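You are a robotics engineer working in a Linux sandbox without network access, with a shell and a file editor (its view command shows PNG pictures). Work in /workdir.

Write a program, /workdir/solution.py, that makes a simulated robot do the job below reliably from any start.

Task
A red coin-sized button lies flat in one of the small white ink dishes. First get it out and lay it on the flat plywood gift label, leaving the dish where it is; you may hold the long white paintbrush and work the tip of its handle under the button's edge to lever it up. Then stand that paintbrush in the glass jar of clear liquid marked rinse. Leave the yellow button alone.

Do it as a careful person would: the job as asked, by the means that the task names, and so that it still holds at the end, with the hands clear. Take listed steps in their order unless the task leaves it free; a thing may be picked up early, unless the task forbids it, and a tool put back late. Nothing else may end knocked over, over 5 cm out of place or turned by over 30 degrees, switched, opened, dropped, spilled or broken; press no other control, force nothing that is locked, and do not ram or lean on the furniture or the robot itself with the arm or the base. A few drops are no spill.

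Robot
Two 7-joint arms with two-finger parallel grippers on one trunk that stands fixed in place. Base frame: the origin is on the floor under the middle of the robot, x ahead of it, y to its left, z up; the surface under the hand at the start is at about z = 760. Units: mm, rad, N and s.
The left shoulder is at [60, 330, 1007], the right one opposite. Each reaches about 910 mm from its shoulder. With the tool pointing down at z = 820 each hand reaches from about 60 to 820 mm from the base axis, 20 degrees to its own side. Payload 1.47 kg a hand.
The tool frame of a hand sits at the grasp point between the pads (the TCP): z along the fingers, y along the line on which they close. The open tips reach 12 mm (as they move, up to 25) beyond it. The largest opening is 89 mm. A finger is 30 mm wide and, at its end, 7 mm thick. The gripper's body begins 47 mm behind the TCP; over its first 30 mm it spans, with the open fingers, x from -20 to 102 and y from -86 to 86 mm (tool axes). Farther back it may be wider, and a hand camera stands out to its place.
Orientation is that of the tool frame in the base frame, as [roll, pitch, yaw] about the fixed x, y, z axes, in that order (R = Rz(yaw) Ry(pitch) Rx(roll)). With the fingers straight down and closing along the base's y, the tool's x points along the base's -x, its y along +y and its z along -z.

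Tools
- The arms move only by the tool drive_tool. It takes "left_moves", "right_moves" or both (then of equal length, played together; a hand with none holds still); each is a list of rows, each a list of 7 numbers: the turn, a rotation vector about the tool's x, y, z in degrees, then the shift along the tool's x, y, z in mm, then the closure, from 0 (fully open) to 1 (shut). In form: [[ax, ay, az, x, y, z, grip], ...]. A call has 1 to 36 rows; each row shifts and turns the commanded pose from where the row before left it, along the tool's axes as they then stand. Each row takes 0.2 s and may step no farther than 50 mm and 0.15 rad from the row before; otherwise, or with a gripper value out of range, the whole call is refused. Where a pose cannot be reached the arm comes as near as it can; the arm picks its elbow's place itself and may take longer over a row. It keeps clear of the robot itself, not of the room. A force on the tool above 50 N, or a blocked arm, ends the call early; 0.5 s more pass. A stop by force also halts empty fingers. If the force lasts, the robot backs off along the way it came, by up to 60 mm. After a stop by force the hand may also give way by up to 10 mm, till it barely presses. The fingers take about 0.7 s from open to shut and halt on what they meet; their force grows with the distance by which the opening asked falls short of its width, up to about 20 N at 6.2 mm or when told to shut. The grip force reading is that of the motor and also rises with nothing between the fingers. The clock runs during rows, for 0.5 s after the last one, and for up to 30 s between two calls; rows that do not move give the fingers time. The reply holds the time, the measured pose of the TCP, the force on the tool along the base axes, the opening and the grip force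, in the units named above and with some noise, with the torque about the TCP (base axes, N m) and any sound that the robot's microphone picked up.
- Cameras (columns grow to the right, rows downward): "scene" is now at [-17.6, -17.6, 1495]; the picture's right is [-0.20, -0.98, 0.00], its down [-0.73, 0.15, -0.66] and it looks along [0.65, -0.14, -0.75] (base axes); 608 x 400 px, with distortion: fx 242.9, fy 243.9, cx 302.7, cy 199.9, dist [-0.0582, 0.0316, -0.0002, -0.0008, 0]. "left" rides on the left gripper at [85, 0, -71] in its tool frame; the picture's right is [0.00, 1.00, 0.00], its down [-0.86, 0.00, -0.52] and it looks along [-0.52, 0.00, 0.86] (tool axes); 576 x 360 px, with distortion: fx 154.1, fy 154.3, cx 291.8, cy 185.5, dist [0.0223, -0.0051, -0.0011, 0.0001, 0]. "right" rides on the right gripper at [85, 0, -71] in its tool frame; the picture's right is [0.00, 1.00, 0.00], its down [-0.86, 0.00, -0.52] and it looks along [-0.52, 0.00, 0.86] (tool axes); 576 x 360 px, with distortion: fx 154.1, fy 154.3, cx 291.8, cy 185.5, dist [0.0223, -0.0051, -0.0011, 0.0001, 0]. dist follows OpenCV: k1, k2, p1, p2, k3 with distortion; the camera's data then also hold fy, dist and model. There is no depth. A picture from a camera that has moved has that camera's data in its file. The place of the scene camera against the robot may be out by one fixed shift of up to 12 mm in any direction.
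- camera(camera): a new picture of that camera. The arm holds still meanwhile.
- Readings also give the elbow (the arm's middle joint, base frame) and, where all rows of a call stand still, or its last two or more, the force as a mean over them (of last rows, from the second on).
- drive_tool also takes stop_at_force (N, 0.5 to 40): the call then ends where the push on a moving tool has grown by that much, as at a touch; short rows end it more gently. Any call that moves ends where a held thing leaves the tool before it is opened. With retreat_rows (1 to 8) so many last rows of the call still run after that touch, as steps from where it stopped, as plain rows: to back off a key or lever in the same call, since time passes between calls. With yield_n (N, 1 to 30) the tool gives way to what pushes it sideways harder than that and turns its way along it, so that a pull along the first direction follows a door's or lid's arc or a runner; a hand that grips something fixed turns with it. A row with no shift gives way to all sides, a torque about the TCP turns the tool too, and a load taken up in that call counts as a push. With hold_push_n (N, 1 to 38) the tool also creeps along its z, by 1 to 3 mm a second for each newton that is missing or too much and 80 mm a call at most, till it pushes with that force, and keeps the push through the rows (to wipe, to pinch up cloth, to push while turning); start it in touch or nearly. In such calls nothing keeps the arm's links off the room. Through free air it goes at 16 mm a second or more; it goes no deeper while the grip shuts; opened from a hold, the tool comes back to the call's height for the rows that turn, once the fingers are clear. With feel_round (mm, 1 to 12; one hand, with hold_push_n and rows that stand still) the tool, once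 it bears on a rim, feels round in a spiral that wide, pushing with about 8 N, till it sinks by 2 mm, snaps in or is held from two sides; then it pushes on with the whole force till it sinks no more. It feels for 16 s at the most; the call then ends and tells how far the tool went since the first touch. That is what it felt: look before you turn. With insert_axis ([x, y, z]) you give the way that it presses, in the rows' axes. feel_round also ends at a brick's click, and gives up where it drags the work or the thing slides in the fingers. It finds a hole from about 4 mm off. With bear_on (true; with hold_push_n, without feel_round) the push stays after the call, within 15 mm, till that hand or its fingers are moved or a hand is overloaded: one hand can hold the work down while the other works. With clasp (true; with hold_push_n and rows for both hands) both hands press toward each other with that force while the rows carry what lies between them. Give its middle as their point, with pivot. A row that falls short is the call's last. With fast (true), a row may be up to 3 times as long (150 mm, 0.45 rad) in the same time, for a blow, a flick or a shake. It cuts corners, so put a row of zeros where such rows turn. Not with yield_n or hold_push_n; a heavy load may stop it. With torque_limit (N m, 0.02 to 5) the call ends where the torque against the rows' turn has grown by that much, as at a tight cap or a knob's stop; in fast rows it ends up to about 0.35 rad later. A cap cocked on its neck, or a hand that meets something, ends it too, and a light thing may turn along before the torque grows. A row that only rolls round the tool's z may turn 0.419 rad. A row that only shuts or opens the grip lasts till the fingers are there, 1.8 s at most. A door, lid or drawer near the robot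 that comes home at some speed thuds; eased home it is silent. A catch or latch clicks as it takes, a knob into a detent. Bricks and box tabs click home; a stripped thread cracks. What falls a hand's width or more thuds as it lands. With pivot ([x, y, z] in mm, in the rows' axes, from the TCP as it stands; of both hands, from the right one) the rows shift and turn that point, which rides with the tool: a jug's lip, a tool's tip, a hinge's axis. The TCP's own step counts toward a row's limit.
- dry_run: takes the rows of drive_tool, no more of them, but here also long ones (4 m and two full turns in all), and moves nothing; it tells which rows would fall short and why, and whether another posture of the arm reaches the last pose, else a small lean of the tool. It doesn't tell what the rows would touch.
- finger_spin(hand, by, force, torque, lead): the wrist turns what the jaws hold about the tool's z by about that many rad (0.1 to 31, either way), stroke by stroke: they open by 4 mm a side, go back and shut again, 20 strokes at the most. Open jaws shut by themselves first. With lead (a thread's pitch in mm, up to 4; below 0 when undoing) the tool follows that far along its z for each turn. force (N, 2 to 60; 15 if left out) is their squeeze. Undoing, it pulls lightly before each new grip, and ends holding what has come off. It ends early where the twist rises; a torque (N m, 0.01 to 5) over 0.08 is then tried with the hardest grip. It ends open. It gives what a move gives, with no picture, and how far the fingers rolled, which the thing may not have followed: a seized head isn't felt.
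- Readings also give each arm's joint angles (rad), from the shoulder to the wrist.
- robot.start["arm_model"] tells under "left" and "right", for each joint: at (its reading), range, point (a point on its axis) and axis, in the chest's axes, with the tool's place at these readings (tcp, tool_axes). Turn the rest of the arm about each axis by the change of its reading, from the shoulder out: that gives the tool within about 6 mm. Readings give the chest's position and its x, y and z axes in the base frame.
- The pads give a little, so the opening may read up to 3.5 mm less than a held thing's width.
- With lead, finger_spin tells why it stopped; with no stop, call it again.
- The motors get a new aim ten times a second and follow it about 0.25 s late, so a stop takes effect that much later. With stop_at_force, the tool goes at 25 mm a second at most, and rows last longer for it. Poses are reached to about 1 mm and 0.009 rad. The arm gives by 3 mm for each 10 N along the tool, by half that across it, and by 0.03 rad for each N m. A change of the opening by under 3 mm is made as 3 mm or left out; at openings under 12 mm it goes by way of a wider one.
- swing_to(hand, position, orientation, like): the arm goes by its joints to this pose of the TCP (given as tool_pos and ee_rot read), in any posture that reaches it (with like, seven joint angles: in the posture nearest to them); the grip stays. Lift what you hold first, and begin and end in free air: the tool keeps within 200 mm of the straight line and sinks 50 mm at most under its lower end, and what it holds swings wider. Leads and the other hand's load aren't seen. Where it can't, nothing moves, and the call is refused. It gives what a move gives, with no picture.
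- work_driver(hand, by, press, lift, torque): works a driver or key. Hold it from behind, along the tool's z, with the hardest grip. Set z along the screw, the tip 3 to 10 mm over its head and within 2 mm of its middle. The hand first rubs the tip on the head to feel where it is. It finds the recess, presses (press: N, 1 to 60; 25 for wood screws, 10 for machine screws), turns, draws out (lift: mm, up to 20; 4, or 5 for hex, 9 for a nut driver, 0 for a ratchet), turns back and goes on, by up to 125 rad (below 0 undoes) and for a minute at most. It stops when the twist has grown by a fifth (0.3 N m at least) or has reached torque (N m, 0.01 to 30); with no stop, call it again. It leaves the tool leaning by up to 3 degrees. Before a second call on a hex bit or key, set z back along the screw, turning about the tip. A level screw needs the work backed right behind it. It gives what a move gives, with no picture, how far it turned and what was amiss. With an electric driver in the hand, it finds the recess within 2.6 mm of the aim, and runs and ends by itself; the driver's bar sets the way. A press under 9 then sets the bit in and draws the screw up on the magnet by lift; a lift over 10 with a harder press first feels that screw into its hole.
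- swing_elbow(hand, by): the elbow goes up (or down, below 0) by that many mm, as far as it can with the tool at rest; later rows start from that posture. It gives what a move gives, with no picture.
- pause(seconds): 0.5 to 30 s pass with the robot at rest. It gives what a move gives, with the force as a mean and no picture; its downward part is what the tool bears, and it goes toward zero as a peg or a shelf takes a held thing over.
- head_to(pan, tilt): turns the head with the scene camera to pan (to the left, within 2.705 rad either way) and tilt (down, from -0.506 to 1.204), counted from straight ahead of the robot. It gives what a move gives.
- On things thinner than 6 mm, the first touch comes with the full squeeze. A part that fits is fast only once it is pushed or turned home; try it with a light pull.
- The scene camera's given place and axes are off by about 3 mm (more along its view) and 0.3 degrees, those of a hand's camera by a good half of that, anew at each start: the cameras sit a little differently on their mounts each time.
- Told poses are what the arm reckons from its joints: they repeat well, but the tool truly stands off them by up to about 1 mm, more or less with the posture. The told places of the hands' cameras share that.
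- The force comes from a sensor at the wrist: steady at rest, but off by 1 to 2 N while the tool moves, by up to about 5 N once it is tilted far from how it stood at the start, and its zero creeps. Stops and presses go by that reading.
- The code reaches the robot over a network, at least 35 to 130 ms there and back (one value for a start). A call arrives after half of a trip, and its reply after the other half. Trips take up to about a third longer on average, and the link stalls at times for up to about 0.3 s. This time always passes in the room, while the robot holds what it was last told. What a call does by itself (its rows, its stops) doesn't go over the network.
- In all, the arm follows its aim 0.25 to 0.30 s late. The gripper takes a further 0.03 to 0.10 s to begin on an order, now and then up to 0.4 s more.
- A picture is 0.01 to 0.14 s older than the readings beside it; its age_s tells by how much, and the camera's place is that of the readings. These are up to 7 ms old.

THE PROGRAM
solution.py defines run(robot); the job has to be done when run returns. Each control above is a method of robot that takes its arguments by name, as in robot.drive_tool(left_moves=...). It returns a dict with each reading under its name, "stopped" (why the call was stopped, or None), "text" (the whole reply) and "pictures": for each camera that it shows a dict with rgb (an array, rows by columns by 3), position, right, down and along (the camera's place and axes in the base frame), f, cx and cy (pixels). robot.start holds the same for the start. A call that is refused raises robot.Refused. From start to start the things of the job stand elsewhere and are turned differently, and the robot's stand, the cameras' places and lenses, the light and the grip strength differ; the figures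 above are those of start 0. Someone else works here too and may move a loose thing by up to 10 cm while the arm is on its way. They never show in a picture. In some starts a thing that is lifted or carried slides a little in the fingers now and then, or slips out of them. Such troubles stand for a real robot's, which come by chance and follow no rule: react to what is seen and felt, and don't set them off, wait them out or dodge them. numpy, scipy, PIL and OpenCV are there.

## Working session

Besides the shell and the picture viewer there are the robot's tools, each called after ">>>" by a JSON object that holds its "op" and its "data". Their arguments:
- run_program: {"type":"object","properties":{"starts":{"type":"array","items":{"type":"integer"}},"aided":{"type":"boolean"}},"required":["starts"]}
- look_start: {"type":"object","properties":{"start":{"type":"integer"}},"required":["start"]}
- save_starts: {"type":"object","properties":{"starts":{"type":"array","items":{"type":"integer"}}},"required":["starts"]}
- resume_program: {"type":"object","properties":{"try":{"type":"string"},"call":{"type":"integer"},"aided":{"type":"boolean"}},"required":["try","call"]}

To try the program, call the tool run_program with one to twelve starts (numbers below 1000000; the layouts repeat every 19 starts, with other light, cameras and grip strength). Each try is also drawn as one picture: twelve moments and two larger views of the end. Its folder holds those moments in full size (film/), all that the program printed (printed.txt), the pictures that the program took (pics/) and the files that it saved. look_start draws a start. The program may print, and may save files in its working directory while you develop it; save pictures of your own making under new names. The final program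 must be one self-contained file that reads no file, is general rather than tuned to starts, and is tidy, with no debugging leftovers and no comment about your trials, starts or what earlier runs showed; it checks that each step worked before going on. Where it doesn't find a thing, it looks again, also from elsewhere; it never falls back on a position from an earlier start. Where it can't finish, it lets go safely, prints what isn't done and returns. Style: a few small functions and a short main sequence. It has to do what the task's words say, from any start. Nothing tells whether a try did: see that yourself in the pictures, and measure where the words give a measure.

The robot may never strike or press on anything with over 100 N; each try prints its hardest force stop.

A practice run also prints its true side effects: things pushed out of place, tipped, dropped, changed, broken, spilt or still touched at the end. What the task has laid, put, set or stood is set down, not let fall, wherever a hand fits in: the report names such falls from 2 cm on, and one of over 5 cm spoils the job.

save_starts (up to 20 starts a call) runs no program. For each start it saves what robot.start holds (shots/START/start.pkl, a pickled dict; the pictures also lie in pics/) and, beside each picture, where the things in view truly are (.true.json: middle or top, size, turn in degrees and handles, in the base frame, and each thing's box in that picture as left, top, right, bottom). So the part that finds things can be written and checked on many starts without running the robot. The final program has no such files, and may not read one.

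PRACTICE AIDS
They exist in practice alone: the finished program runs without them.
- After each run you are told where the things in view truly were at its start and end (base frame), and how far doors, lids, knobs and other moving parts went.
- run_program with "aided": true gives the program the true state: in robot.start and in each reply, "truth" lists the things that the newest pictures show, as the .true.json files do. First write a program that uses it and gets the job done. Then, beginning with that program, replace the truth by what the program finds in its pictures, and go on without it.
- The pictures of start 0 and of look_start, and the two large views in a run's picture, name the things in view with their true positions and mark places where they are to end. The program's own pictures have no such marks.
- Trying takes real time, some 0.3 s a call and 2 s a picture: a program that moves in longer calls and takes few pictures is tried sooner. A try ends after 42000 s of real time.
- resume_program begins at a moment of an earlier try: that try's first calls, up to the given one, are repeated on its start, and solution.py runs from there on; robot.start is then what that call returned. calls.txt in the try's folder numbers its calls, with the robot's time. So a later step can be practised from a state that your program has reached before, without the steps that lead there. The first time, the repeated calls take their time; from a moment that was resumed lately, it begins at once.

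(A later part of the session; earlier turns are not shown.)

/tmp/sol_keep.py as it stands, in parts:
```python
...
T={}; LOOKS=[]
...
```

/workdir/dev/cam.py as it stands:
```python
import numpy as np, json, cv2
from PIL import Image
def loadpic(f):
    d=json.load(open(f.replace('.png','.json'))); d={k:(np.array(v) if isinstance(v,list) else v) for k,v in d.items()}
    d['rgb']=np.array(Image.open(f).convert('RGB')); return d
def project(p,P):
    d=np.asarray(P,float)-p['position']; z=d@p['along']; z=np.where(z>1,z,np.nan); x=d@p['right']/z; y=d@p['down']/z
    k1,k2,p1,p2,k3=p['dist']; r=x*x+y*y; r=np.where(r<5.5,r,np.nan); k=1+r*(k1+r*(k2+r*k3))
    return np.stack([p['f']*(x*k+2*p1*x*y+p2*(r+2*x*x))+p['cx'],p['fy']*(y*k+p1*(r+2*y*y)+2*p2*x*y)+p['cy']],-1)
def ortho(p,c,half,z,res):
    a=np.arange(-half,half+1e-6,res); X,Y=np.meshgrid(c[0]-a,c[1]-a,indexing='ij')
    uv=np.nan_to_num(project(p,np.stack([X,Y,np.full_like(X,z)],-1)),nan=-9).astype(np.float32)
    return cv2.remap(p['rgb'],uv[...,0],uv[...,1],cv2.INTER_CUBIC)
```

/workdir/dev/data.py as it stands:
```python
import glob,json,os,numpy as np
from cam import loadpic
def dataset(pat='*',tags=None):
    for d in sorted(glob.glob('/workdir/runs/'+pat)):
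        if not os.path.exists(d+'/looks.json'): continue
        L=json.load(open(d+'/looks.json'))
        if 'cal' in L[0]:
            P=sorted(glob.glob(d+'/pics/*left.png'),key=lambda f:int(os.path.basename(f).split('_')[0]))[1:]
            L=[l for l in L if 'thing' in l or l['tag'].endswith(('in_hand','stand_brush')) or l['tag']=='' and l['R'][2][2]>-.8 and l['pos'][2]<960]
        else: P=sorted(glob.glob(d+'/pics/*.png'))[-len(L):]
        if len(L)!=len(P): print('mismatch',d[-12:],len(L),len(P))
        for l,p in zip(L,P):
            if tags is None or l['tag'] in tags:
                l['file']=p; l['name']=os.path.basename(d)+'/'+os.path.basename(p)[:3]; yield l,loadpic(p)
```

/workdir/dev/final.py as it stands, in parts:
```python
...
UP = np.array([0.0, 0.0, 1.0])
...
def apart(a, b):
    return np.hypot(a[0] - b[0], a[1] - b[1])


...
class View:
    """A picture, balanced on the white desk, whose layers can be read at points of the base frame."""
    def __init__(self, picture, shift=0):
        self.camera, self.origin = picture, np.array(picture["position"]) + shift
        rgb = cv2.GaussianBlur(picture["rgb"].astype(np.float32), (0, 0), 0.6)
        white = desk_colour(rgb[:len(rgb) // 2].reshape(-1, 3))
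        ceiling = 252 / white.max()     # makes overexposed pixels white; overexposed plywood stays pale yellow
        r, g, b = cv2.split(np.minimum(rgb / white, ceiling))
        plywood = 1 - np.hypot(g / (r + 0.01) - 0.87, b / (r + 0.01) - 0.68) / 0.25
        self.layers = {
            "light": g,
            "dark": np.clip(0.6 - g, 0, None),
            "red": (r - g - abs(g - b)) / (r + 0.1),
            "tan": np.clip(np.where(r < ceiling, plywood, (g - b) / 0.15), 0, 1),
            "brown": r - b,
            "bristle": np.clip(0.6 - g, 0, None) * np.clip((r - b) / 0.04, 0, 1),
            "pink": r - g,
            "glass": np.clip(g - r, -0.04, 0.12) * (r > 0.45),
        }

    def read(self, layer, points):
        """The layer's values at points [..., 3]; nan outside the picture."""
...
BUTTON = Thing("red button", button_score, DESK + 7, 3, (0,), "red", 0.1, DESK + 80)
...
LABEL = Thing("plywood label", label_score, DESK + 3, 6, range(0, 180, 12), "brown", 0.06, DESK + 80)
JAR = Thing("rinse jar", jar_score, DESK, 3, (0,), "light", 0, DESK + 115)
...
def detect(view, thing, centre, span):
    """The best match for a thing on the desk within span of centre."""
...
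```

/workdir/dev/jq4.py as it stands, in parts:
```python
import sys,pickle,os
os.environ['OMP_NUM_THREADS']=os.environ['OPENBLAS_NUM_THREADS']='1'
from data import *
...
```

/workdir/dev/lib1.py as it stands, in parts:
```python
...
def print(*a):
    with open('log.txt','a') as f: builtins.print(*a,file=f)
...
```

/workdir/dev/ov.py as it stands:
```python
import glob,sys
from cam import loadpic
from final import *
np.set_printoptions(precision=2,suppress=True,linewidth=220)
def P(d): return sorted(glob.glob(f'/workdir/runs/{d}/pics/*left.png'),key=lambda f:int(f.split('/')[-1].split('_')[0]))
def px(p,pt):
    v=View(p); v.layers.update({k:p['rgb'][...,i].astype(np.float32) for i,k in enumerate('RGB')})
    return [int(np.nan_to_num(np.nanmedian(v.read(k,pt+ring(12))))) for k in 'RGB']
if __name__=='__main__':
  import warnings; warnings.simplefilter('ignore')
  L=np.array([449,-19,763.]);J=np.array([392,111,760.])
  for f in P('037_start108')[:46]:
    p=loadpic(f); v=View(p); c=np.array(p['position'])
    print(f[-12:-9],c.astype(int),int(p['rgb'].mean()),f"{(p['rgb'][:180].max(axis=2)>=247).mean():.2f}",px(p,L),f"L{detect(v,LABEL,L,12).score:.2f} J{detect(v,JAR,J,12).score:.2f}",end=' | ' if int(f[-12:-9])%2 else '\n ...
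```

>>> {"op": "run_program", "data": {"starts": [138,139,140,141,142,143,144,145,146,147,148,149]}}

```text
start 138: the program ran to its end; ended at 118 s after 77 calls; force stops 0; side effects: none; picture: runs/047_start138/film.png
truly, at the start (base frame, mm): red two-hole button middle [699.0, 134.0, 768.0], turned -90.0 degrees; plywood gift label middle [360.0, 258.0, 761.0], turned -134.0 degrees; white filbert brush middle [661.0, 77.0, 767.0], turned 47.0 degrees; rinse jar middle [473.0, 55.0, 792.0], turned -51.0 degrees; yellow two-hole button middle [350.0, 0.0, 762.0], turned -90.0 degrees; unglazed tile coaster middle [540.0, -335.0, 764.0], turned -90.0 degrees; rose ink cap middle [766.0, -157.0, 843.0], turned -90.0 degrees; spray pump middle [760.0, -223.0, 858.0], slid to -0.0 (shut 0.0, open 6.0); stained paper towel middle [708.0, -2.0, 762.0], its own corners [[562.0, 86.0, 762.0], [570.0, -103.0, 762.0], [855.0, -91.0, 762.0], [847.0, 98.0, 762.0]], 100% lying open; craft mat middle [711.0, -5.0, 761.0], turned -90.0 degrees; platform lid middle [561.0, 329.0, 774.0], turned to -0.2 degrees (shut 0.0, open 172.0); white card middle [712.0, 1.0, 763.0], its own corners [[659.0, 71.0, 762.0], [658.0, -69.0, 763.0], [766.0, -69.0, 763.0], [767.0, 70.0, 763.0]], 100% lying open; rose ink bottle middle [766.0, -157.0, 811.0], turned -90.0 degrees; stamping platform middle [562.0, 331.0, 769.0], turned -90.0 degrees; alcohol spray bottle middle [760.0, -223.0, 803.0], turned -90.0 degrees; peach ink cap middle [808.0, -161.0, 843.0], turned -90.0 degrees
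truly, at the end (base frame, mm): red two-hole button middle [359.0, 258.0, 765.0], turned -86.0 degrees; plywood gift label middle [360.0, 258.0, 761.0], turned -134.0 degrees; white filbert brush middle [503.0, 91.0, 852.0], turned -44.0 degrees; rinse jar middle [473.0, 55.0, 792.0], turned -51.0 degrees; stained paper towel middle [708.0, -2.0, 762.0], its own corners [[562.0, 86.0, 762.0], [570.0, -103.0, 762.0], [855.0, -91.0, 762.0], [847.0, 98.0, 762.0]], 100% lying open; white card middle [712.0, 1.0, 763.0], its own corners [[658.0, 71.0, 763.0], [658.0, -69.0, 763.0], [766.0, -69.0, 763.0], [766.0, 70.0, 763.0]], 100% lying open; craft mat middle [711.0, -5.0, 761.0], turned -90.0 degrees; dish of thinned peach ink middle [699.0, 134.0, 769.0], turned -90.0 degrees; platform lid middle [561.0, 329.0, 774.0], turned to -0.2 degrees (shut 0.0, open 172.0); rose ink cap middle [766.0, -157.0, 843.0], turned -90.0 degrees; stamping platform middle [562.0, 331.0, 769.0], turned -90.0 degrees; three-colour ink swatch middle [732.0, 215.0, 761.0], its own corners [[700.0, 246.0, 760.0], [700.0, 183.0, 762.0], [763.0, 183.0, 762.0], [763.0, 246.0, 760.0]], 100% lying open; spray pump middle [760.0, -223.0, 858.0], slid to -0.0 (shut 0.0, open 6.0); rose ink bottle middle [766.0, -157.0, 811.0], turned -90.0 degrees; dish of thinned rose ink middle [793.0, 131.0, 769.0], turned -90.0 degrees; peach ink cap middle [808.0, -161.0, 843.0], turned -90.0 degrees
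truly, parts that move: spray pump slides from 0 (shut) to 6 (open) mm: -0 at the start, -0 to -0 on the way, -0 at the end; platform lid turns from 0 (shut) to 172 (open) degrees: -0.2 at the start, -0.2 to -0.2 on the way, -0.2 at the end

start 139: the program ran to its end; ended at 160 s after 111 calls; force stops 0; side effects: none; picture: runs/047_start139/film.png
truly, at the start (base frame, mm): red two-hole button middle [699.0, 134.0, 768.0], turned -90.0 degrees; plywood gift label middle [382.0, 304.0, 761.0], turned -49.0 degrees; white filbert brush middle [661.0, 77.0, 767.0], turned 47.0 degrees; rinse jar middle [504.0, 50.0, 792.0], turned -75.0 degrees; platform lid middle [561.0, 329.0, 774.0], turned to -0.2 degrees (shut 0.0, open 172.0); yellow two-hole button middle [350.0, 0.0, 762.0], turned -90.0 degrees; stamping platform middle [562.0, 331.0, 769.0], turned -90.0 degrees
truly, at the end (base frame, mm): red two-hole button middle [380.0, 309.0, 765.0], turned -77.0 degrees; plywood gift label middle [382.0, 304.0, 761.0], turned -49.0 degrees; white filbert brush middle [535.0, 85.0, 852.0], turned -45.0 degrees; rinse jar middle [504.0, 50.0, 792.0], turned -75.0 degrees; yellow two-hole button middle [350.0, 0.0, 762.0], turned -90.0 degrees; stained paper towel middle [708.0, -2.0, 762.0], its own corners [[562.0, 87.0, 762.0], [570.0, -102.0, 762.0], [854.0, -91.0, 762.0], [847.0, 97.0, 762.0]], 100% lying open; white card middle [712.0, 1.0, 763.0], its own corners [[659.0, 71.0, 763.0], [657.0, -68.0, 763.0], [765.0, -69.0, 763.0], [767.0, 70.0, 763.0]], 100% lying open; craft mat middle [711.0, -5.0, 761.0], turned -90.0 degrees; dish of thinned peach ink middle [699.0, 134.0, 769.0], turned -90.0 degrees; rose ink cap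 middle [766.0, -157.0, 843.0], turned -90.0 degrees; platform lid middle [561.0, 329.0, 774.0], turned to -0.2 degrees (shut 0.0, open 172.0); rose ink bottle middle [766.0, -157.0, 811.0], turned -90.0 degrees; stamping platform middle [562.0, 331.0, 769.0], turned -90.0 degrees; three-colour ink swatch middle [732.0, 215.0, 761.0], its own corners [[700.0, 246.0, 760.0], [700.0, 183.0, 762.0], [763.0, 183.0, 762.0], [763.0, 246.0, 760.0]], 100% lying open; peach ink cap middle [808.0, -161.0, 843.0], turned -90.0 degrees; dish of thinned rose ink middle [793.0, 131.0, 769.0], turned -90.0 degrees
truly, parts that move: platform lid turns from 0 (shut) to 172 (open) degrees: -0.2 at the start, -0.2 to -0.2 on the way, -0.2 at the end; spray pump slides from 0 (shut) to 6 (open) mm: -0 at the start, -0 to -0 on the way, -0 at the end; ink pad lid turns from 0 (shut) to 180 (open) degrees: 180 at the start, 180 to 180 on the way, 180 at the end
Setback: the rinse jar was not found.
Setback: the rinse jar was not found.

start 140: the program ran to its end; ended at 196 s after 129 calls; force stops 0; side effects: none; picture: runs/047_start140/film.png
truly, at the start (base frame, mm): red two-hole button middle [699.0, 134.0, 768.0], turned -90.0 degrees; plywood gift label middle [334.0, 182.0, 761.0], turned -88.0 degrees; white filbert brush middle [661.0, 77.0, 767.0], turned 47.0 degrees; rinse jar middle [387.0, -162.0, 792.0], turned -13.0 degrees; platform lid middle [561.0, 329.0, 774.0], turned to -0.2 degrees (shut 0.0, open 172.0); stamping platform middle [562.0, 331.0, 769.0], turned -90.0 degrees; yellow two-hole button middle [350.0, 0.0, 762.0], turned -90.0 degrees; unglazed tile coaster middle [540.0, -335.0, 764.0], turned -90.0 degrees;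 black ink cube lid middle [700.0, 310.0, 776.0], turned -90.0 degrees
truly, at the end (base frame, mm): red two-hole button middle [332.0, 184.0, 765.0], turned 21.0 degrees; plywood gift label middle [334.0, 182.0, 761.0], turned -88.0 degrees; white filbert brush middle [423.0, -133.0, 852.0], turned -33.0 degrees; rinse jar middle [387.0, -162.0, 792.0], turned -13.0 degrees; yellow two-hole button middle [350.0, 0.0, 762.0], turned -90.0 degrees; unglazed tile coaster middle [540.0, -335.0, 764.0], turned -90.0 degrees; grey foam cleaning dauber middle [580.0, -420.0, 795.0], turned -90.0 degrees; clean mixing dish middle [660.0, -335.0, 767.0], turned -90.0 degrees; felt ink dauber middle [640.0, -420.0, 795.0], turned -90.0 degrees; spray pump middle [760.0, -223.0, 858.0], slid to -0.0 (shut 0.0, open 6.0)
truly, parts that move: platform lid turns from 0 (shut) to 172 (open) degrees: -0.2 at the start, -0.2 to -0.2 on the way, -0.2 at the end; spray pump slides from 0 (shut) to 6 (open) mm: -0 at the start, -0 to -0 on the way, -0 at the end
Setback: the held thing slipped out.

start 141: the program ran to its end; ended at 156 s after 99 calls; force stops 0; side effects: none; picture: runs/047_start141/film.png
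truly, at the start (base frame, mm): red two-hole button middle [749.0, 84.0, 768.0], turned -90.0 degrees; plywood gift label middle [557.0, -5.0, 761.0], turned 99.0 degrees; white filbert brush middle [711.0, 27.0, 767.0], turned 47.0 degrees; rinse jar middle [477.0, -344.0, 792.0], turned 139.0 degrees; platform lid middle [611.0, 279.0, 774.0], turned to -0.2 degrees (shut 0.0, open 172.0); yellow two-hole button middle [400.0, -50.0, 762.0], turned -90.0 degrees; stamping platform middle [612.0, 281.0, 769.0], turned -90.0 degrees; unglazed tile coaster middle [590.0, -385.0, 764.0], turned -90.0 degrees; dish of thinned peach ink middle [749.0, 84.0, 769.0], turned -90.0 degrees; grey foam cleaning dauber middle [630.0, -470.0, 795.0], turned -90.0 degrees; black ink cube lid middle [750.0, 260.0, 776.0], turned -90.0 degrees; black ink cube middle [750.0, 260.0, 768.0], turned -90.0 degrees
truly, at the end (base frame, mm): plywood gift label middle [557.0, -5.0, 761.0], turned 99.0 degrees; white filbert brush middle [522.0, -333.0, 852.0], turned 106.0 degrees; rinse jar middle [477.0, -344.0, 792.0], turned 139.0 degrees; unglazed tile coaster middle [590.0, -385.0, 764.0], turned -90.0 degrees; grey foam cleaning dauber middle [630.0, -470.0, 795.0], turned -90.0 degrees; yellow two-hole button middle [400.0, -50.0, 762.0], turned -90.0 degrees; clean mixing dish middle [710.0, -385.0, 767.0], turned -90.0 degrees; felt ink dauber middle [690.0, -470.0, 795.0], turned -90.0 degrees; rose ink cap middle [816.0, -207.0, 843.0], turned -90.0 degrees; alcohol spray bottle middle [810.0, -273.0, 803.0], turned -90.0 degrees; rose ink bottle middle [816.0, -207.0, 811.0], turned -90.0 degrees
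truly, parts that move: platform lid turns from 0 (shut) to 172 (open) degrees: -0.2 at the start, -0.2 to -0.2 on the way, -0.2 at the end; spray pump slides from 0 (shut) to 6 (open) mm: -0 at the start, -0 to -0 on the way, -0 at the end
Setback: the held thing slipped out.

start 142: the program ran to its end; ended at 113 s after 75 calls; force stops 0; side effects: none; picture: runs/047_start142/film.png
truly, at the start (base frame, mm): red two-hole button middle [749.0, 134.0, 768.0], turned -90.0 degrees; plywood gift label middle [325.0, 23.0, 761.0], turned -59.0 degrees; white filbert brush middle [711.0, 77.0, 767.0], turned 47.0 degrees; rinse jar middle [460.0, -177.0, 792.0], turned -124.0 degrees; yellow two-hole button middle [400.0, 0.0, 762.0], turned -90.0 degrees
truly, at the end (base frame, mm): red two-hole button middle [325.0, 22.0, 765.0], turned -124.0 degrees; plywood gift label middle [325.0, 23.0, 761.0], turned -59.0 degrees; white filbert brush middle [501.0, -155.0, 852.0], turned -66.0 degrees; rinse jar middle [460.0, -177.0, 792.0], turned -124.0 degrees; yellow two-hole button middle [400.0, 0.0, 762.0], turned -90.0 degrees; unglazed tile coaster middle [590.0, -335.0, 764.0], turned -90.0 degrees; grey foam cleaning dauber middle [630.0, -420.0, 795.0], turned -90.0 degrees; clean mixing dish middle [710.0, -335.0, 767.0], turned -90.0 degrees; felt ink dauber middle [690.0, -420.0, 795.0], turned -90.0 degrees; spray pump middle [810.0, -223.0, 858.0], slid to -0.0 (shut 0.0, open 6.0); rose ink cap middle [816.0, -157.0, 843.0], turned -90.0 degrees; alcohol spray bottle middle [810.0, -223.0, 803.0], turned -90.0 degrees
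truly, parts that move: platform lid turns from 0 (shut) to 172 (open) degrees: -0.2 at the start, -0.2 to -0.2 on the way, -0.2 at the end; spray pump slides from 0 (shut) to 6 (open) mm: -0 at the start, -0 to -0 on the way, -0 at the end

start 143: the program ran to its end; ended at 112 s after 77 calls; force stops 0; side effects: none; picture: runs/047_start143/film.png
truly, at the start (base frame, mm): red two-hole button middle [749.0, 34.0, 768.0], turned -90.0 degrees; plywood gift label middle [484.0, 73.0, 761.0], turned 51.0 degrees; white filbert brush middle [711.0, -23.0, 767.0], turned 47.0 degrees; rinse jar middle [346.0, -110.0, 792.0], turned -17.0 degrees; yellow two-hole button middle [400.0, -100.0, 762.0], turned -90.0 degrees; unglazed tile coaster middle [590.0, -435.0, 764.0], turned -90.0 degrees; platform lid middle [611.0, 229.0, 774.0], turned to -0.2 degrees (shut 0.0, open 172.0); stamping platform middle [612.0, 231.0, 769.0], turned -90.0 degrees
truly, at the end (base frame, mm): red two-hole button middle [487.0, 71.0, 765.0], turned -98.0 degrees; plywood gift label middle [484.0, 73.0, 761.0], turned 51.0 degrees; white filbert brush middle [389.0, -92.0, 853.0], turned -68.0 degrees; rinse jar middle [346.0, -110.0, 792.0], turned -17.0 degrees
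truly, parts that move: platform lid turns from 0 (shut) to 172 (open) degrees: -0.2 at the start, -0.2 to -0.2 on the way, -0.2 at the end

start 144: the program ran to its end; ended at 118 s after 77 calls; force stops 0; side effects: none; picture: runs/047_start144/film.png
truly, at the start (base frame, mm): red two-hole button middle [749.0, 134.0, 768.0], turned -90.0 degrees; plywood gift label middle [498.0, 74.0, 761.0], turned 158.0 degrees; white filbert brush middle [711.0, 77.0, 767.0], turned 47.0 degrees; rinse jar middle [320.0, 58.0, 792.0], turned -28.0 degrees; yellow two-hole button middle [400.0, 0.0, 762.0], turned -90.0 degrees
truly, at the end (base frame, mm): red two-hole button middle [500.0, 74.0, 765.0], turned -104.0 degrees; plywood gift label middle [498.0, 74.0, 761.0], turned 158.0 degrees; white filbert brush middle [360.0, 82.0, 852.0], turned -56.0 degrees; rinse jar middle [320.0, 58.0, 792.0], turned -28.0 degrees; yellow two-hole button middle [400.0, 0.0, 762.0], turned -90.0 degrees
truly, parts that move: platform lid turns from 0 (shut) to 172 (open) degrees: -0.2 at the start, -0.2 to -0.2 on the way, -0.2 at the end; spray pump slides from 0 (shut) to 6 (open) mm: -0 at the start, -0 to -0 on the way, -0 at the end

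start 145: the program ran to its end; ended at 114 s after 75 calls; force stops 0; side effects: none; picture: runs/047_start145/film.png
truly, at the start (base frame, mm): red two-hole button middle [749.0, 84.0, 768.0], turned -90.0 degrees; plywood gift label middle [427.0, 221.0, 761.0], turned 9.0 degrees; white filbert brush middle [711.0, 28.0, 767.0], turned 47.0 degrees; rinse jar middle [514.0, -270.0, 792.0], turned 172.0 degrees; platform lid middle [611.0, 279.0, 774.0], turned to -0.2 degrees (shut 0.0, open 172.0); stamping platform middle [612.0, 281.0, 769.0], turned -90.0 degrees; yellow two-hole button middle [400.0, -50.0, 762.0], turned -90.0 degrees; black ink cube lid middle [750.0, 260.0, 776.0], turned -90.0 degrees; black ink cube middle [750.0, 260.0, 768.0], turned -90.0 degrees; dish of thinned peach ink middle [749.0, 84.0, 769.0], turned -90.0 degrees
truly, at the end (base frame, mm): red two-hole button middle [428.0, 221.0, 765.0], turned -87.0 degrees; plywood gift label middle [427.0, 221.0, 761.0], turned 9.0 degrees; white filbert brush middle [558.0, -253.0, 852.0], turned -63.0 degrees; rinse jar middle [514.0, -270.0, 792.0], turned 172.0 degrees; unglazed tile coaster middle [590.0, -385.0, 764.0], turned -90.0 degrees; grey foam cleaning dauber middle [630.0, -470.0, 795.0], turned -90.0 degrees; clean mixing dish middle [710.0, -385.0, 767.0], turned -90.0 degrees; spray pump middle [810.0, -273.0, 858.0], slid to -0.0 (shut 0.0, open 6.0); felt ink dauber middle [690.0, -470.0, 795.0], turned -90.0 degrees; rose ink cap middle [816.0, -207.0, 843.0], turned -90.0 degrees; alcohol spray bottle middle [810.0, -273.0, 803.0], turned -90.0 degrees; rose ink bottle middle [816.0, -207.0, 811.0], turned -90.0 degrees; peach ink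 cap middle [858.0, -211.0, 843.0], turned -90.0 degrees; stained paper towel middle [758.0, -52.0, 762.0], its own corners [[612.0, 37.0, 762.0], [619.0, -152.0, 762.0], [904.0, -141.0, 762.0], [897.0, 48.0, 762.0]], 100% lying open; craft mat middle [761.0, -55.0, 761.0], turned -90.0 degrees; white card middle [762.0, -49.0, 763.0], its own corners [[708.0, 22.0, 763.0], [707.0, -118.0, 763.0], [815.0, -119.0, 763.0], [816.0, 21.0, 763.0]], 100% lying open
truly, parts that move: platform lid turns from 0 (shut) to 172 (open) degrees: -0.2 at the start, -0.2 to -0.2 on the way, -0.2 at the end; spray pump slides from 0 (shut) to 6 (open) mm: -0 at the start, -0 to -0 on the way, -0 at the end

start 146: the program ran to its end; ended at 113 s after 75 calls; force stops 0; side effects: none; picture: runs/047_start146/film.png
truly, at the start (base frame, mm): red two-hole button middle [699.0, 84.0, 768.0], turned -90.0 degrees; plywood gift label middle [449.0, -19.0, 761.0], turned 32.0 degrees; white filbert brush middle [661.0, 27.0, 767.0], turned 47.0 degrees; rinse jar middle [392.0, 111.0, 792.0], turned 170.0 degrees; yellow two-hole button middle [350.0, -50.0, 762.0], turned -90.0 degrees; platform lid middle [561.0, 279.0, 774.0], turned to -0.2 degrees (shut 0.0, open 172.0); stamping platform middle [562.0, 281.0, 769.0], turned -90.0 degrees; stained paper towel middle [708.0, -52.0, 762.0], its own corners [[562.0, 36.0, 762.0], [570.0, -153.0, 762.0], [854.0, -141.0, 762.0], [847.0, 48.0, 762.0]], 100% lying open; rose ink cap middle [766.0, -207.0, 843.0], turned -90.0 degrees; craft mat middle [711.0, -55.0, 761.0], turned -90.0 degrees; white card middle [712.0, -49.0, 763.0], its own corners [[659.0, 21.0, 762.0], [658.0, -119.0, 763.0],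 [766.0, -119.0, 763.0], [767.0, 20.0, 763.0]], 100% lying open; spray pump middle [760.0, -273.0, 858.0], slid to -0.0 (shut 0.0, open 6.0); unglazed tile coaster middle [540.0, -385.0, 764.0], turned -90.0 degrees; rose ink bottle middle [766.0, -207.0, 811.0], turned -90.0 degrees; dish of thinned peach ink middle [699.0, 84.0, 769.0], turned -90.0 degrees; peach ink cap middle [808.0, -211.0, 843.0], turned -90.0 degrees
truly, at the end (base frame, mm): red two-hole button middle [450.0, -20.0, 765.0], turned -112.0 degrees; plywood gift label middle [449.0, -19.0, 761.0], turned 32.0 degrees; white filbert brush middle [426.0, 143.0, 852.0], turned -38.0 degrees; rinse jar middle [392.0, 111.0, 792.0], turned 170.0 degrees; yellow two-hole button middle [350.0, -50.0, 762.0], turned -90.0 degrees; platform lid middle [561.0, 279.0, 774.0], turned to -0.2 degrees (shut 0.0, open 172.0); stamping platform middle [562.0, 281.0, 769.0], turned -90.0 degrees; dish of thinned peach ink middle [699.0, 84.0, 769.0], turned -90.0 degrees
truly, parts that move: platform lid turns from 0 (shut) to 172 (open) degrees: -0.2 at the start, -0.2 to -0.2 on the way, -0.2 at the end; spray pump slides from 0 (shut) to 6 (open) mm: -0 at the start, -0 to -0 on the way, -0 at the end; ink pad lid turns from 0 (shut) to 180 (open) degrees: 180 at the start, 180 to 180 on the way, 180 at the end

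start 147: the program ran to its end; ended at 110 s after 75 calls; force stops 0; side effects: none; picture: runs/047_start147/film.png
truly, at the start (base frame, mm): red two-hole button middle [749.0, 134.0, 768.0], turned -90.0 degrees; plywood gift label middle [337.0, 142.0, 761.0], turned -61.0 degrees; white filbert brush middle [711.0, 77.0, 767.0], turned 47.0 degrees; rinse jar middle [536.0, 39.0, 792.0], turned 87.0 degrees; platform lid middle [611.0, 329.0, 774.0], turned to -0.2 degrees (shut 0.0, open 172.0); stamping platform middle [612.0, 331.0, 769.0], turned -90.0 degrees; yellow two-hole button middle [400.0, 0.0, 762.0], turned -90.0 degrees; black ink cube lid middle [750.0, 310.0, 776.0], turned -90.0 degrees
truly, at the end (base frame, mm): red two-hole button middle [339.0, 141.0, 765.0], turned -108.0 degrees; plywood gift label middle [337.0, 142.0, 761.0], turned -61.0 degrees; white filbert brush middle [568.0, 76.0, 853.0], turned -42.0 degrees; rinse jar middle [536.0, 39.0, 792.0], turned 87.0 degrees; yellow two-hole button middle [400.0, 0.0, 762.0], turned -90.0 degrees; stained paper towel middle [758.0, -2.0, 762.0], its own corners [[612.0, 87.0, 762.0], [620.0, -102.0, 762.0], [904.0, -91.0, 762.0], [897.0, 97.0, 762.0]], 100% lying open; white card middle [762.0, 1.0, 763.0], its own corners [[709.0, 71.0, 763.0], [708.0, -69.0, 763.0], [816.0, -69.0, 763.0], [817.0, 70.0, 763.0]], 100% lying open; craft mat middle [761.0, -5.0, 761.0], turned -90.0 degrees; dish of thinned peach ink middle [749.0, 134.0, 769.0], turned -90.0 degrees; rose ink cap middle [816.0, -157.0, 843.0], turned -90.0 degrees; platform lid middle [611.0, 329.0, 774.0], turned to -0.2 degrees (shut 0.0, open 172.0); rose ink bottle middle [816.0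, -157.0, 811.0], turned -90.0 degrees; stamping platform middle [612.0, 331.0, 769.0], turned -90.0 degrees; peach ink cap middle [858.0, -161.0, 843.0], turned -90.0 degrees; three-colour ink swatch middle [782.0, 215.0, 761.0], its own corners [[750.0, 246.0, 760.0], [750.0, 183.0, 762.0], [813.0, 183.0, 762.0], [813.0, 246.0, 760.0]], 100% lying open; unglazed tile coaster middle [590.0, -335.0, 764.0], turned -90.0 degrees
truly, parts that move: platform lid turns from 0 (shut) to 172 (open) degrees: -0.2 at the start, -0.2 to -0.2 on the way, -0.2 at the end; spray pump slides from 0 (shut) to 6 (open) mm: -0 at the start, -0 to -0 on the way, -0 at the end

start 148: the program ran to its end; ended at 124 s after 79 calls; force stops 0; side effects: none; picture: runs/047_start148/film.png
truly, at the start (base frame, mm): red two-hole button middle [749.0, 34.0, 768.0], turned -90.0 degrees; plywood gift label middle [416.0, -188.0, 761.0], turned -54.0 degrees; white filbert brush middle [711.0, -22.0, 767.0], turned 47.0 degrees; rinse jar middle [408.0, -318.0, 792.0], turned 177.0 degrees; unglazed tile coaster middle [590.0, -435.0, 764.0], turned -90.0 degrees; grey foam cleaning dauber middle [630.0, -520.0, 795.0], turned -90.0 degrees; felt ink dauber middle [690.0, -520.0, 795.0], turned -90.0 degrees; clean mixing dish middle [710.0, -435.0, 767.0], turned -90.0 degrees; spray pump middle [810.0, -323.0, 858.0], slid to -0.0 (shut 0.0, open 6.0); sponge middle [620.0, 530.0, 776.0]; yellow two-hole button middle [400.0, -100.0, 762.0], turned -90.0 degrees; rose ink cap middle [816.0, -257.0, 843.0], turned -90.0 degrees; alcohol spray bottle middle [810.0, -323.0, 803.0], turned -90.0 degrees; rose ink bottle middle [816.0, -257.0, 811.0],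 turned -90.0 degrees
truly, at the end (base frame, mm): red two-hole button middle [415.0, -190.0, 765.0], turned -132.0 degrees; plywood gift label middle [416.0, -188.0, 761.0], turned -54.0 degrees; white filbert brush middle [455.0, -321.0, 852.0], turned -94.0 degrees; rinse jar middle [408.0, -318.0, 792.0], turned 177.0 degrees; yellow two-hole button middle [400.0, -100.0, 762.0], turned -90.0 degrees; unglazed tile coaster middle [590.0, -435.0, 764.0], turned -90.0 degrees; grey foam cleaning dauber middle [630.0, -520.0, 795.0], turned -90.0 degrees; clean mixing dish middle [710.0, -435.0, 767.0], turned -90.0 degrees; felt ink dauber middle [690.0, -520.0, 795.0], turned -90.0 degrees; rose ink cap middle [816.0, -257.0, 843.0], turned -90.0 degrees; alcohol spray bottle middle [810.0, -323.0, 803.0], turned -90.0 degrees; stained paper towel middle [758.0, -103.0, 762.0], its own corners [[612.0, -15.0, 762.0], [620.0, -204.0, 762.0], [905.0, -190.0, 762.0], [896.0, -2.0, 762.0]], 100% lying open; craft mat middle [761.0, -105.0, 761.0], turned -90.0 degrees; white card middle [762.0, -99.0, 763.0], its own corners [[708.0, -29.0, 763.0], [708.0, -169.0, 763.0], [816.0, -169.0, 763.0], [816.0, -29.0, 763.0]], 100% lying open; rose ink bottle middle [816.0, -257.0, 811.0], turned -90.0 degrees
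truly, parts that move: spray pump slides from 0 (shut) to 6 (open) mm: -0 at the start, -0 to -0 on the way, -0 at the end; platform lid turns from 0 (shut) to 172 (open) degrees: -0.2 at the start, -0.2 to -0.2 on the way, -0.2 at the end

start 149: the program ran to its end; ended at 168 s after 108 calls; force stops 0; side effects: none; picture: runs/047_start149/film.png
truly, at the start (base frame, mm): red two-hole button middle [749.0, 34.0, 768.0], turned -90.0 degrees; plywood gift label middle [515.0, 79.0, 761.0], turned 7.0 degrees; white filbert brush middle [711.0, -23.0, 767.0], turned 47.0 degrees; rinse jar middle [486.0, -339.0, 792.0], turned -146.0 degrees; platform lid middle [611.0, 229.0, 774.0], turned to -0.2 degrees (shut 0.0, open 172.0); yellow two-hole button middle [400.0, -100.0, 762.0], turned -90.0 degrees; stamping platform middle [612.0, 231.0, 769.0], turned -90.0 degrees; unglazed tile coaster middle [590.0, -435.0, 764.0], turned -90.0 degrees; black ink cube lid middle [750.0, 210.0, 776.0], turned -90.0 degrees; black ink cube middle [750.0, 210.0, 768.0], turned -90.0 degrees
truly, at the end (base frame, mm): plywood gift label middle [515.0, 79.0, 761.0], turned 7.0 degrees; white filbert brush middle [532.0, -323.0, 854.0], turned -106.0 degrees; rinse jar middle [486.0, -339.0, 792.0], turned -146.0 degrees; yellow two-hole button middle [400.0, -100.0, 762.0], turned -90.0 degrees; unglazed tile coaster middle [590.0, -435.0, 764.0], turned -90.0 degrees; grey foam cleaning dauber middle [630.0, -520.0, 795.0], turned -90.0 degrees; clean mixing dish middle [710.0, -435.0, 767.0], turned -90.0 degrees; spray pump middle [810.0, -323.0, 858.0], slid to -0.0 (shut 0.0, open 6.0); felt ink dauber middle [690.0, -520.0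, 795.0], turned -90.0 degrees; rose ink cap middle [816.0, -257.0, 843.0], turned -90.0 degrees; alcohol spray bottle middle [810.0, -323.0, 803.0], turned -90.0 degrees; rose ink bottle middle [816.0, -257.0, 811.0], turned -90.0 degrees; peach ink cap middle [858.0, -261.0, 843.0], turned -90.0 degrees; stained paper towel middle [759.0, -101.0, 762.0], its own corners [[615.0, -8.0, 762.0], [617.0, -197.0, 762.0], [902.0, -195.0, 762.0], [900.0, -6.0, 762.0]], 100% lying open
truly, parts that move: platform lid turns from 0 (shut) to 172 (open) degrees: -0.2 at the start, -0.2 to -0.2 on the way, -0.2 at the end; spray pump slides from 0 (shut) to 6 (open) mm: -0 at the start, -0 to -0 on the way, -0 at the end
Setback: the held thing slipped out.
```

```bash
cd /workdir/dev && cp final.py final_r047.py; python3 - <<'E'
from ov import *
from cam import project
ims=[]
for run,L in (('047_start141',np.array([557,-5,763.])),('047_start149',np.array([515,79,763.]))):
    fs=P(run); best=None
    for f in fs:
        p=loadpic(f); v=View(p); l=detect(v,LABEL,L,20)
        if l.score>.5:
            b=detect(v,BUTTON,L,40); best=(f,b,l)
            if b.score>.42 and np.array(p['position'])[2]<950 and apart(p['position'],L)<110: shown=f
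    f,b,l=best; print(run,f[-12:-9],'of',fs[-1][-12:-9],'button',b.at[:2].round(),round(b.score,2),'label',l.at[:2].round())
    ims.append(np.hstack([cv2.imread(shown),cv2.imread(fs[-1])]))
cv2.imwrite('/workdir/v.png',np.vstack(ims))
J=np.array([504,50,760.])
for f in P('047_start139')[:40]:
    p=loadpic(f); v=View(p); c=np.array(p['position']); s=detect(v,JAR,J,12)
    print(f[-12:-9],c.astype(int),int(p['rgb'].mean()),f"{(p['rgb'][:180].max(axis=2)>=247).mean():.2f} J{s.score:.2f}",end=' | ')
E
```

```text
047_start141 085 of 120 button [560.  -3.] 0.77 label [559.  -4.]
047_start149 093 of 130 button [520.  78.] 1.36 label [520.  78.]
000 [ 310  240 1176] 212 0.76 J0.00 | 004 [ 560    1 1140] 217 0.86 J2.60 | 006 [ 394  199 1130] 200 0.83 J1.51 | 008 [466 298 935] 220 0.96 J0.00 | 011 [ 561   -1 1139] 219 0.87 J2.21 | 014 [638 106 970] 218 0.82 J0.36 | 016 [ 392  200 1129] 199 0.84 J1.43 | 019 [635 105 970] 219 0.83 J0.11 | 021 [ 397  -38 1140] 211 0.81 J0.00 | 024 [ 558 -158 1139] 219 0.86 J0.00 | 026 [ 484  214 1140] 218 0.85 J0.00 | 029 [ 464  292 1111] 216 0.90 J0.00 | 031 [465 300 936] 220 0.96 J0.00 | 034 [ 560    0 1141] 215 0.84 J3.14 | 036 [638 105 971] 221 0.84 J0.00 | 039 [ 394  200 1130] 202 0.84 J0.29 | 041 [ 396  -39 1140] 205 0.79 J0.00 | 044 [ 559 -158 1140] 217 0.84 J0.17 | 046 [ 483  213 1140] 217 0.85 J0.00 | 049 [ 464  292 1112] 210 0.87 J0.15 | 051 [464 301 935] 222 0.96 J0.00 | 054 [ 561    0 1141] 220 0.88 J1.69 | 056 [638 105 969] 211 0.77 J1.35 | 058 [ 561    0 1140] 220 0.88 J1.39 | 061 [732  14 970] 223 0.93 J0.00 | 063 [ 560    0 1140] 220 0.88 J1.46 | 066 [781 110 935] 221 0.85 J0.00 | 067 [781 111 935] 222 0.86 J0.00 | 068 [781 111 935] 219 0.84 J0.00 | 085 [464 304 888] 224 0.90 J0.00 | 097 [463 303 935] 222 0.95 J0.00 | 099 [464 303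 936] 224 0.96 J0.00 | 100 [464 303 936] 221 0.94 J0.00 | 103 [727  12 971] 228 0.95 J1.63 | 122 [637 106 970] 219 0.81 J0.88 | 123 [637 106 970] 220 0.81 J0.63 | 127 [537  85 915] 231 0.82 J0.00 | 134 [408 -56 867] 231 0.86 J2.30 | 
```

View /workdir/v.png

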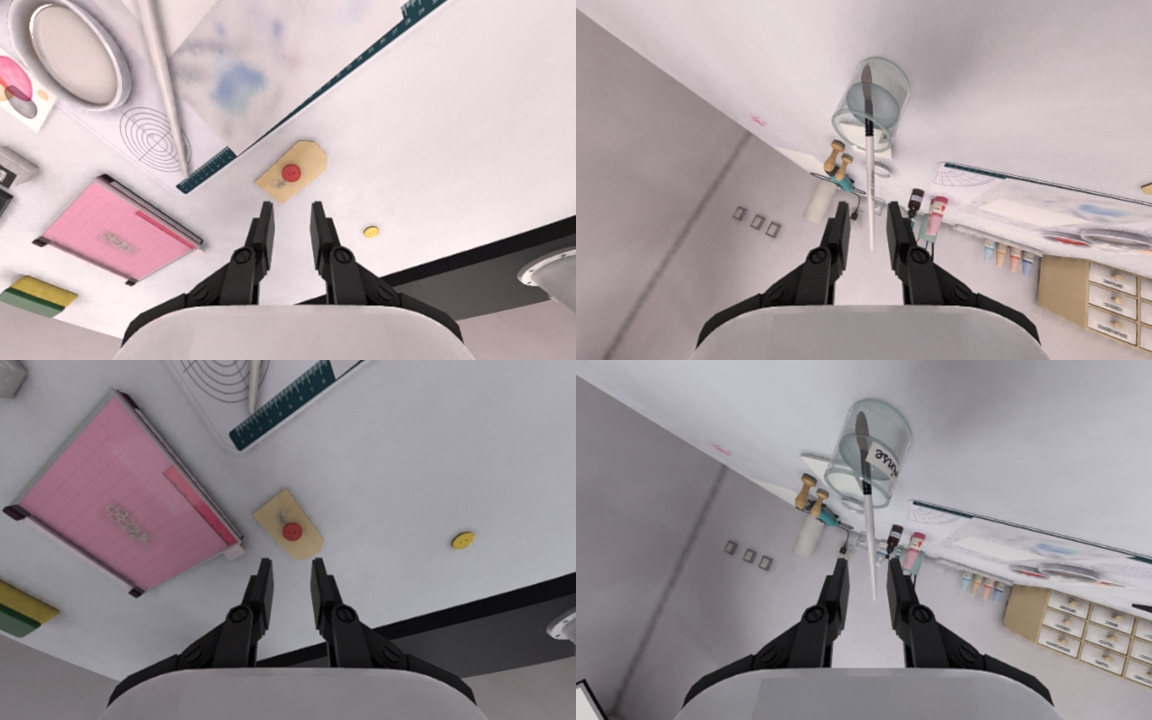

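```bash
cd /workdir/dev && python3 - <<'E'
from ov import *
from cam import project
rows=[]
for run,J,ns in (('047_start139',np.array([504,50,760.]),('014','019','036','056','123')),('037_start108',np.array([392,111,760.]),('038','109','026','048','024')),('047_start141',np.array([477,-344,760.]),('011','044','107','108','009'))):
    top=[];bot=[]
    for n in ns:
        f=glob.glob(f'/workdir/runs/{run}/pics/{n}_left.png')
        if not f: top.append(np.zeros((240,240,3),np.uint8)); bot.append(top[-1]); continue
        p=loadpic(f[0]); v=View(p); u=project(p,J+40*UP)
        g=np.repeat(np.clip(128+v.layers['glass']*1200,0,255).astype(np.uint8)[...,None],3,2)
        for im,out in ((p['rgb'],top),(g,bot)):
            c=cv2.resize(cv2.getRectSubPix(im,(100,100),tuple(map(float,u))),(240,240),interpolation=cv2.INTER_CUBIC); cv2.putText(c,n,(2,14),0,.5,(0,0,0)); out.append(c)
    rows+=[np.hstack(top),np.hstack(bot)]
cv2.imwrite('/workdir/v.png',np.vstack(rows[:4])[...,::-1])
E
```

```text
(no output)
```

View /workdir/v.png

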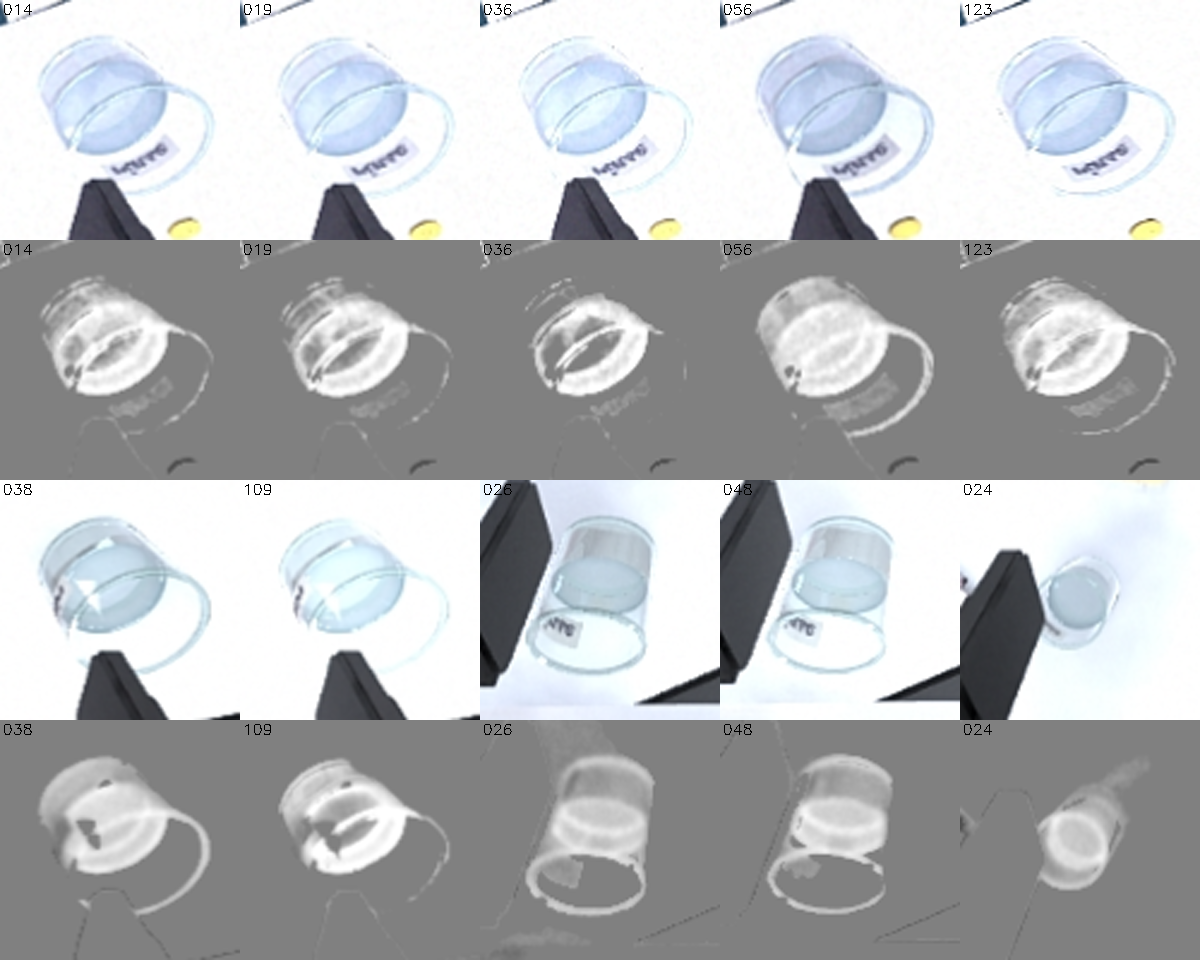

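```bash
cd /workdir/dev && python3 - <<'E'
s=open('final.py').read()
s=s.replace('''        r, g, b = cv2.split(np.minimum(rgb / white, ceiling))
''','''        r, g, b = cv2.split(np.minimum(rgb / white, ceiling))
        green = (rgb[..., 1] / white[1] - rgb[..., 0] / white[0]) * (rgb[..., 0] < 248)
''')
s=s.replace('"glass": np.clip(g - r, -0.04, 0.12) * (r > 0.45),','"glass": np.clip(green, -0.04, 0.12) * (r > 0.45),')
open('new.py','w').write(s)
s=open('final.py').read()
s=s.replace('''        r, g, b = cv2.split(np.minimum(rgb / white, ceiling))
''','''        r, g, b = cv2.split(np.minimum(rgb / white, ceiling))
        green = np.minimum(rgb[..., :2] / white[:2], 252 / white[:2].max()) @ [-1, 1]
''')
s=s.replace('"glass": np.clip(g - r, -0.04, 0.12) * (r > 0.45),','"glass": np.clip(green, -0.04, 0.12) * (r > 0.45),')
open('new2.py','w').write(s)
E
cat > jq6.py <<'E'
import sys,os
os.environ['OMP_NUM_THREADS']=os.environ['OPENBLAS_NUM_THREADS']='1'
from data import *
import cv2; cv2.setNumThreads(1)
from ov import P
import final_r047 as A, new as B, new2 as C
def ev(p,g,shift,wide):
    row=[]
    for M in (A,B,C):
        v=M.View(p,shift); T=M.JAR; s=M.detect(v,T,g,12)
        hid=lambda view,at,axis: T.score(view,at,axis)*(np.hypot(*(at-g)[:,:2].T)>45)
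        row+=[s.score,M.apart(s.at,g),M.detect(v,T._replace(score=hid),np.array(p['position']),450 if wide else 200).score]
    return row
def rep(name,R):
    for wide in (False,True):
        a=np.array([r[1:] for r in R if r[0]==wide])
        if len(a): print(name,'W' if wide else 'c',len(a),' | '.join(f"hit {(a[:,i]>.42).mean():.2f} p10 {np.percentile(a[:,i],10):.2f} err90 {np.percentile(a[a[:,i]>.42,i+1],90):.1f} false {np.sort(a[:,i+2])[-3:].round(2)}" for i in (0,3,6)),flush=True)
LEVEL=float(sys.argv[1]); R=[]
if not LEVEL:
  for run,J in (('047_start139',np.array([504,50,760.])),('037_start108',np.array([392,111,760.]))):
    for f in P(run)[1:]:
        p=loadpic(f); c=np.array(p['position']); wide=c[2]>1050
        if wide or 960<c[2]<985 and abs(A.apart(c,J)-147)<8 and c[1]>J[1]: R.append([wide]+ev(p,J,0,wide))
  rep('real',R); R=[]
for pat in ('01[1-6]*','026*','03[2-6]*'):
  seen={}
  for l,p in dataset(pat):
    if 'cal' not in l or l.get('thing')!='jar' or 'jar' not in l['truth']: continue
    k=(l['name'][:-4],l['span']); seen[k]=seen.get(k,0)+1; g=np.array(l['truth']['jar'][0],float)
    if seen[k]>3 or A.apart(g,l['pos'])>(330 if l['span']>130 else 130): continue
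    if LEVEL: p['rgb']=np.clip(p['rgb']*(LEVEL/np.percentile(p['rgb'][:180,:,1],70)),0,255).astype(np.uint8)
    R.append([l['span']>130]+ev(p,g,np.array(l['R'])@l['cal'],l['span']>130))
rep(f'level{LEVEL:.0f}',R)
E
python3 jq6.py 0 > /tmp/g0.log 2>&1 & (python3 jq6.py 265; python3 jq6.py 300) > /tmp/g1.log 2>&1; wait; grep -hv mism /tmp/g0.log /tmp/g1.log
```

```text
real c 13 hit 0.62 p10 0.02 err90 3.7 false [0.06 0.07 0.13] | hit 0.92 p10 1.00 err90 3.5 false [0.05 0.07 0.09] | hit 0.92 p10 1.00 err90 3.4 false [0.06 0.06 0.19]
real W 74 hit 0.50 p10 0.00 err90 4.6 false [0.35 0.36 0.44] | hit 0.84 p10 0.00 err90 4.7 false [0.72 0.78 0.83] | hit 0.82 p10 0.02 err90 4.6 false [0.66 0.67 0.72]
level0 c 174 hit 0.92 p10 0.98 err90 2.0 false [0.11 0.11 0.14] | hit 0.92 p10 0.98 err90 1.8 false [0.11 0.11 0.14] | hit 0.92 p10 0.98 err90 1.8 false [0.11 0.11 0.14]
level0 W 72 hit 0.88 p10 0.23 err90 2.0 false [0.19 0.19 0.21] | hit 0.88 p10 0.23 err90 2.1 false [0.14 0.19 0.21] | hit 0.88 p10 0.23 err90 2.1 false [0.19 0.19 0.21]
level265 c 174 hit 0.94 p10 1.00 err90 3.0 false [0.11 0.12 0.13] | hit 0.94 p10 1.26 err90 3.2 false [0.3  0.32 0.35] | hit 0.94 p10 1.24 err90 3.1 false [0.16 0.16 0.17]
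level265 W 72 hit 0.85 p10 0.25 err90 3.3 false [0.12 0.13 0.17] | hit 0.88 p10 0.31 err90 3.9 false [0.18 0.19 0.21] | hit 0.86 p10 0.26 err90 3.3 false [0.18 0.21 0.48]
level300 c 174 hit 0.76 p10 0.00 err90 2.6 false [0.04 0.1  0.25] | hit 0.83 p10 0.00 err90 2.6 false [0.04 0.05 0.06] | hit 0.86 p10 0.28 err90 2.7 false [0.04 0.7  1.02]
level300 W 72 hit 0.71 p10 0.00 err90 3.6 false [0.21 0.25 0.27] | hit 0.72 p10 0.00 err90 3.1 false [0.21 0.26 0.29] | hit 0.74 p10 0.00 err90 3.1 false [0.23 0.24 0.25]
```

```bash
cd /workdir && cp dev/new.py dev/final.py && cp dev/final.py solution.py && cp dev/final.py dev/final_r048.py && python3 -c "import solution" && sed -n 74,108p solution.py
```

```text
# ---------------------------------------------------------------- seeing

def desk_colour(pixels):
    """The colour of the brighter greyish pixels that are not overexposed; plain white where there are hardly any."""
    greyish = (pixels.max(axis=1) < 245) & (pixels.min(axis=1) > 0.75 * pixels.max(axis=1))
    pixels = np.r_[pixels[greyish], np.full((300, 3), 235, np.float32)]
    level = pixels.min(axis=1)
    return np.median(pixels[level >= np.percentile(level, 60)], axis=0)


class View:
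    """A picture, balanced on the white desk, whose layers can be read at points of the base frame."""

    def __init__(self, picture, shift=0):
        self.camera, self.origin = picture, np.array(picture["position"]) + shift
        rgb = cv2.GaussianBlur(picture["rgb"].astype(np.float32), (0, 0), 0.6)
        white = desk_colour(rgb[:len(rgb) // 2].reshape(-1, 3))
        ceiling = 252 / white.max()     # makes overexposed pixels white; overexposed plywood stays pale yellow
        r, g, b = cv2.split(np.minimum(rgb / white, ceiling))
        green = (rgb[..., 1] / white[1] - rgb[..., 0] / white[0]) * (rgb[..., 0] < 248)
        plywood = 1 - np.hypot(g / (r + 0.01) - 0.87, b / (r + 0.01) - 0.68) / 0.25
        self.layers = {
            "light": g,
            "dark": np.clip(0.6 - g, 0, None),
            "red": (r - g - abs(g - b)) / (r + 0.1),
            "tan": np.clip(np.where(r < ceiling, plywood, (g - b) / 0.15), 0, 1),
            "brown": r - b,
            "bristle": np.clip(0.6 - g, 0, None) * np.clip((r - b) / 0.04, 0, 1),
            "pink": r - g,
            "glass": np.clip(green, -0.04, 0.12) * (r > 0.45),
        }

    def read(self, layer, points):
        """The layer's values at points [..., 3]; nan outside the picture."""
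```

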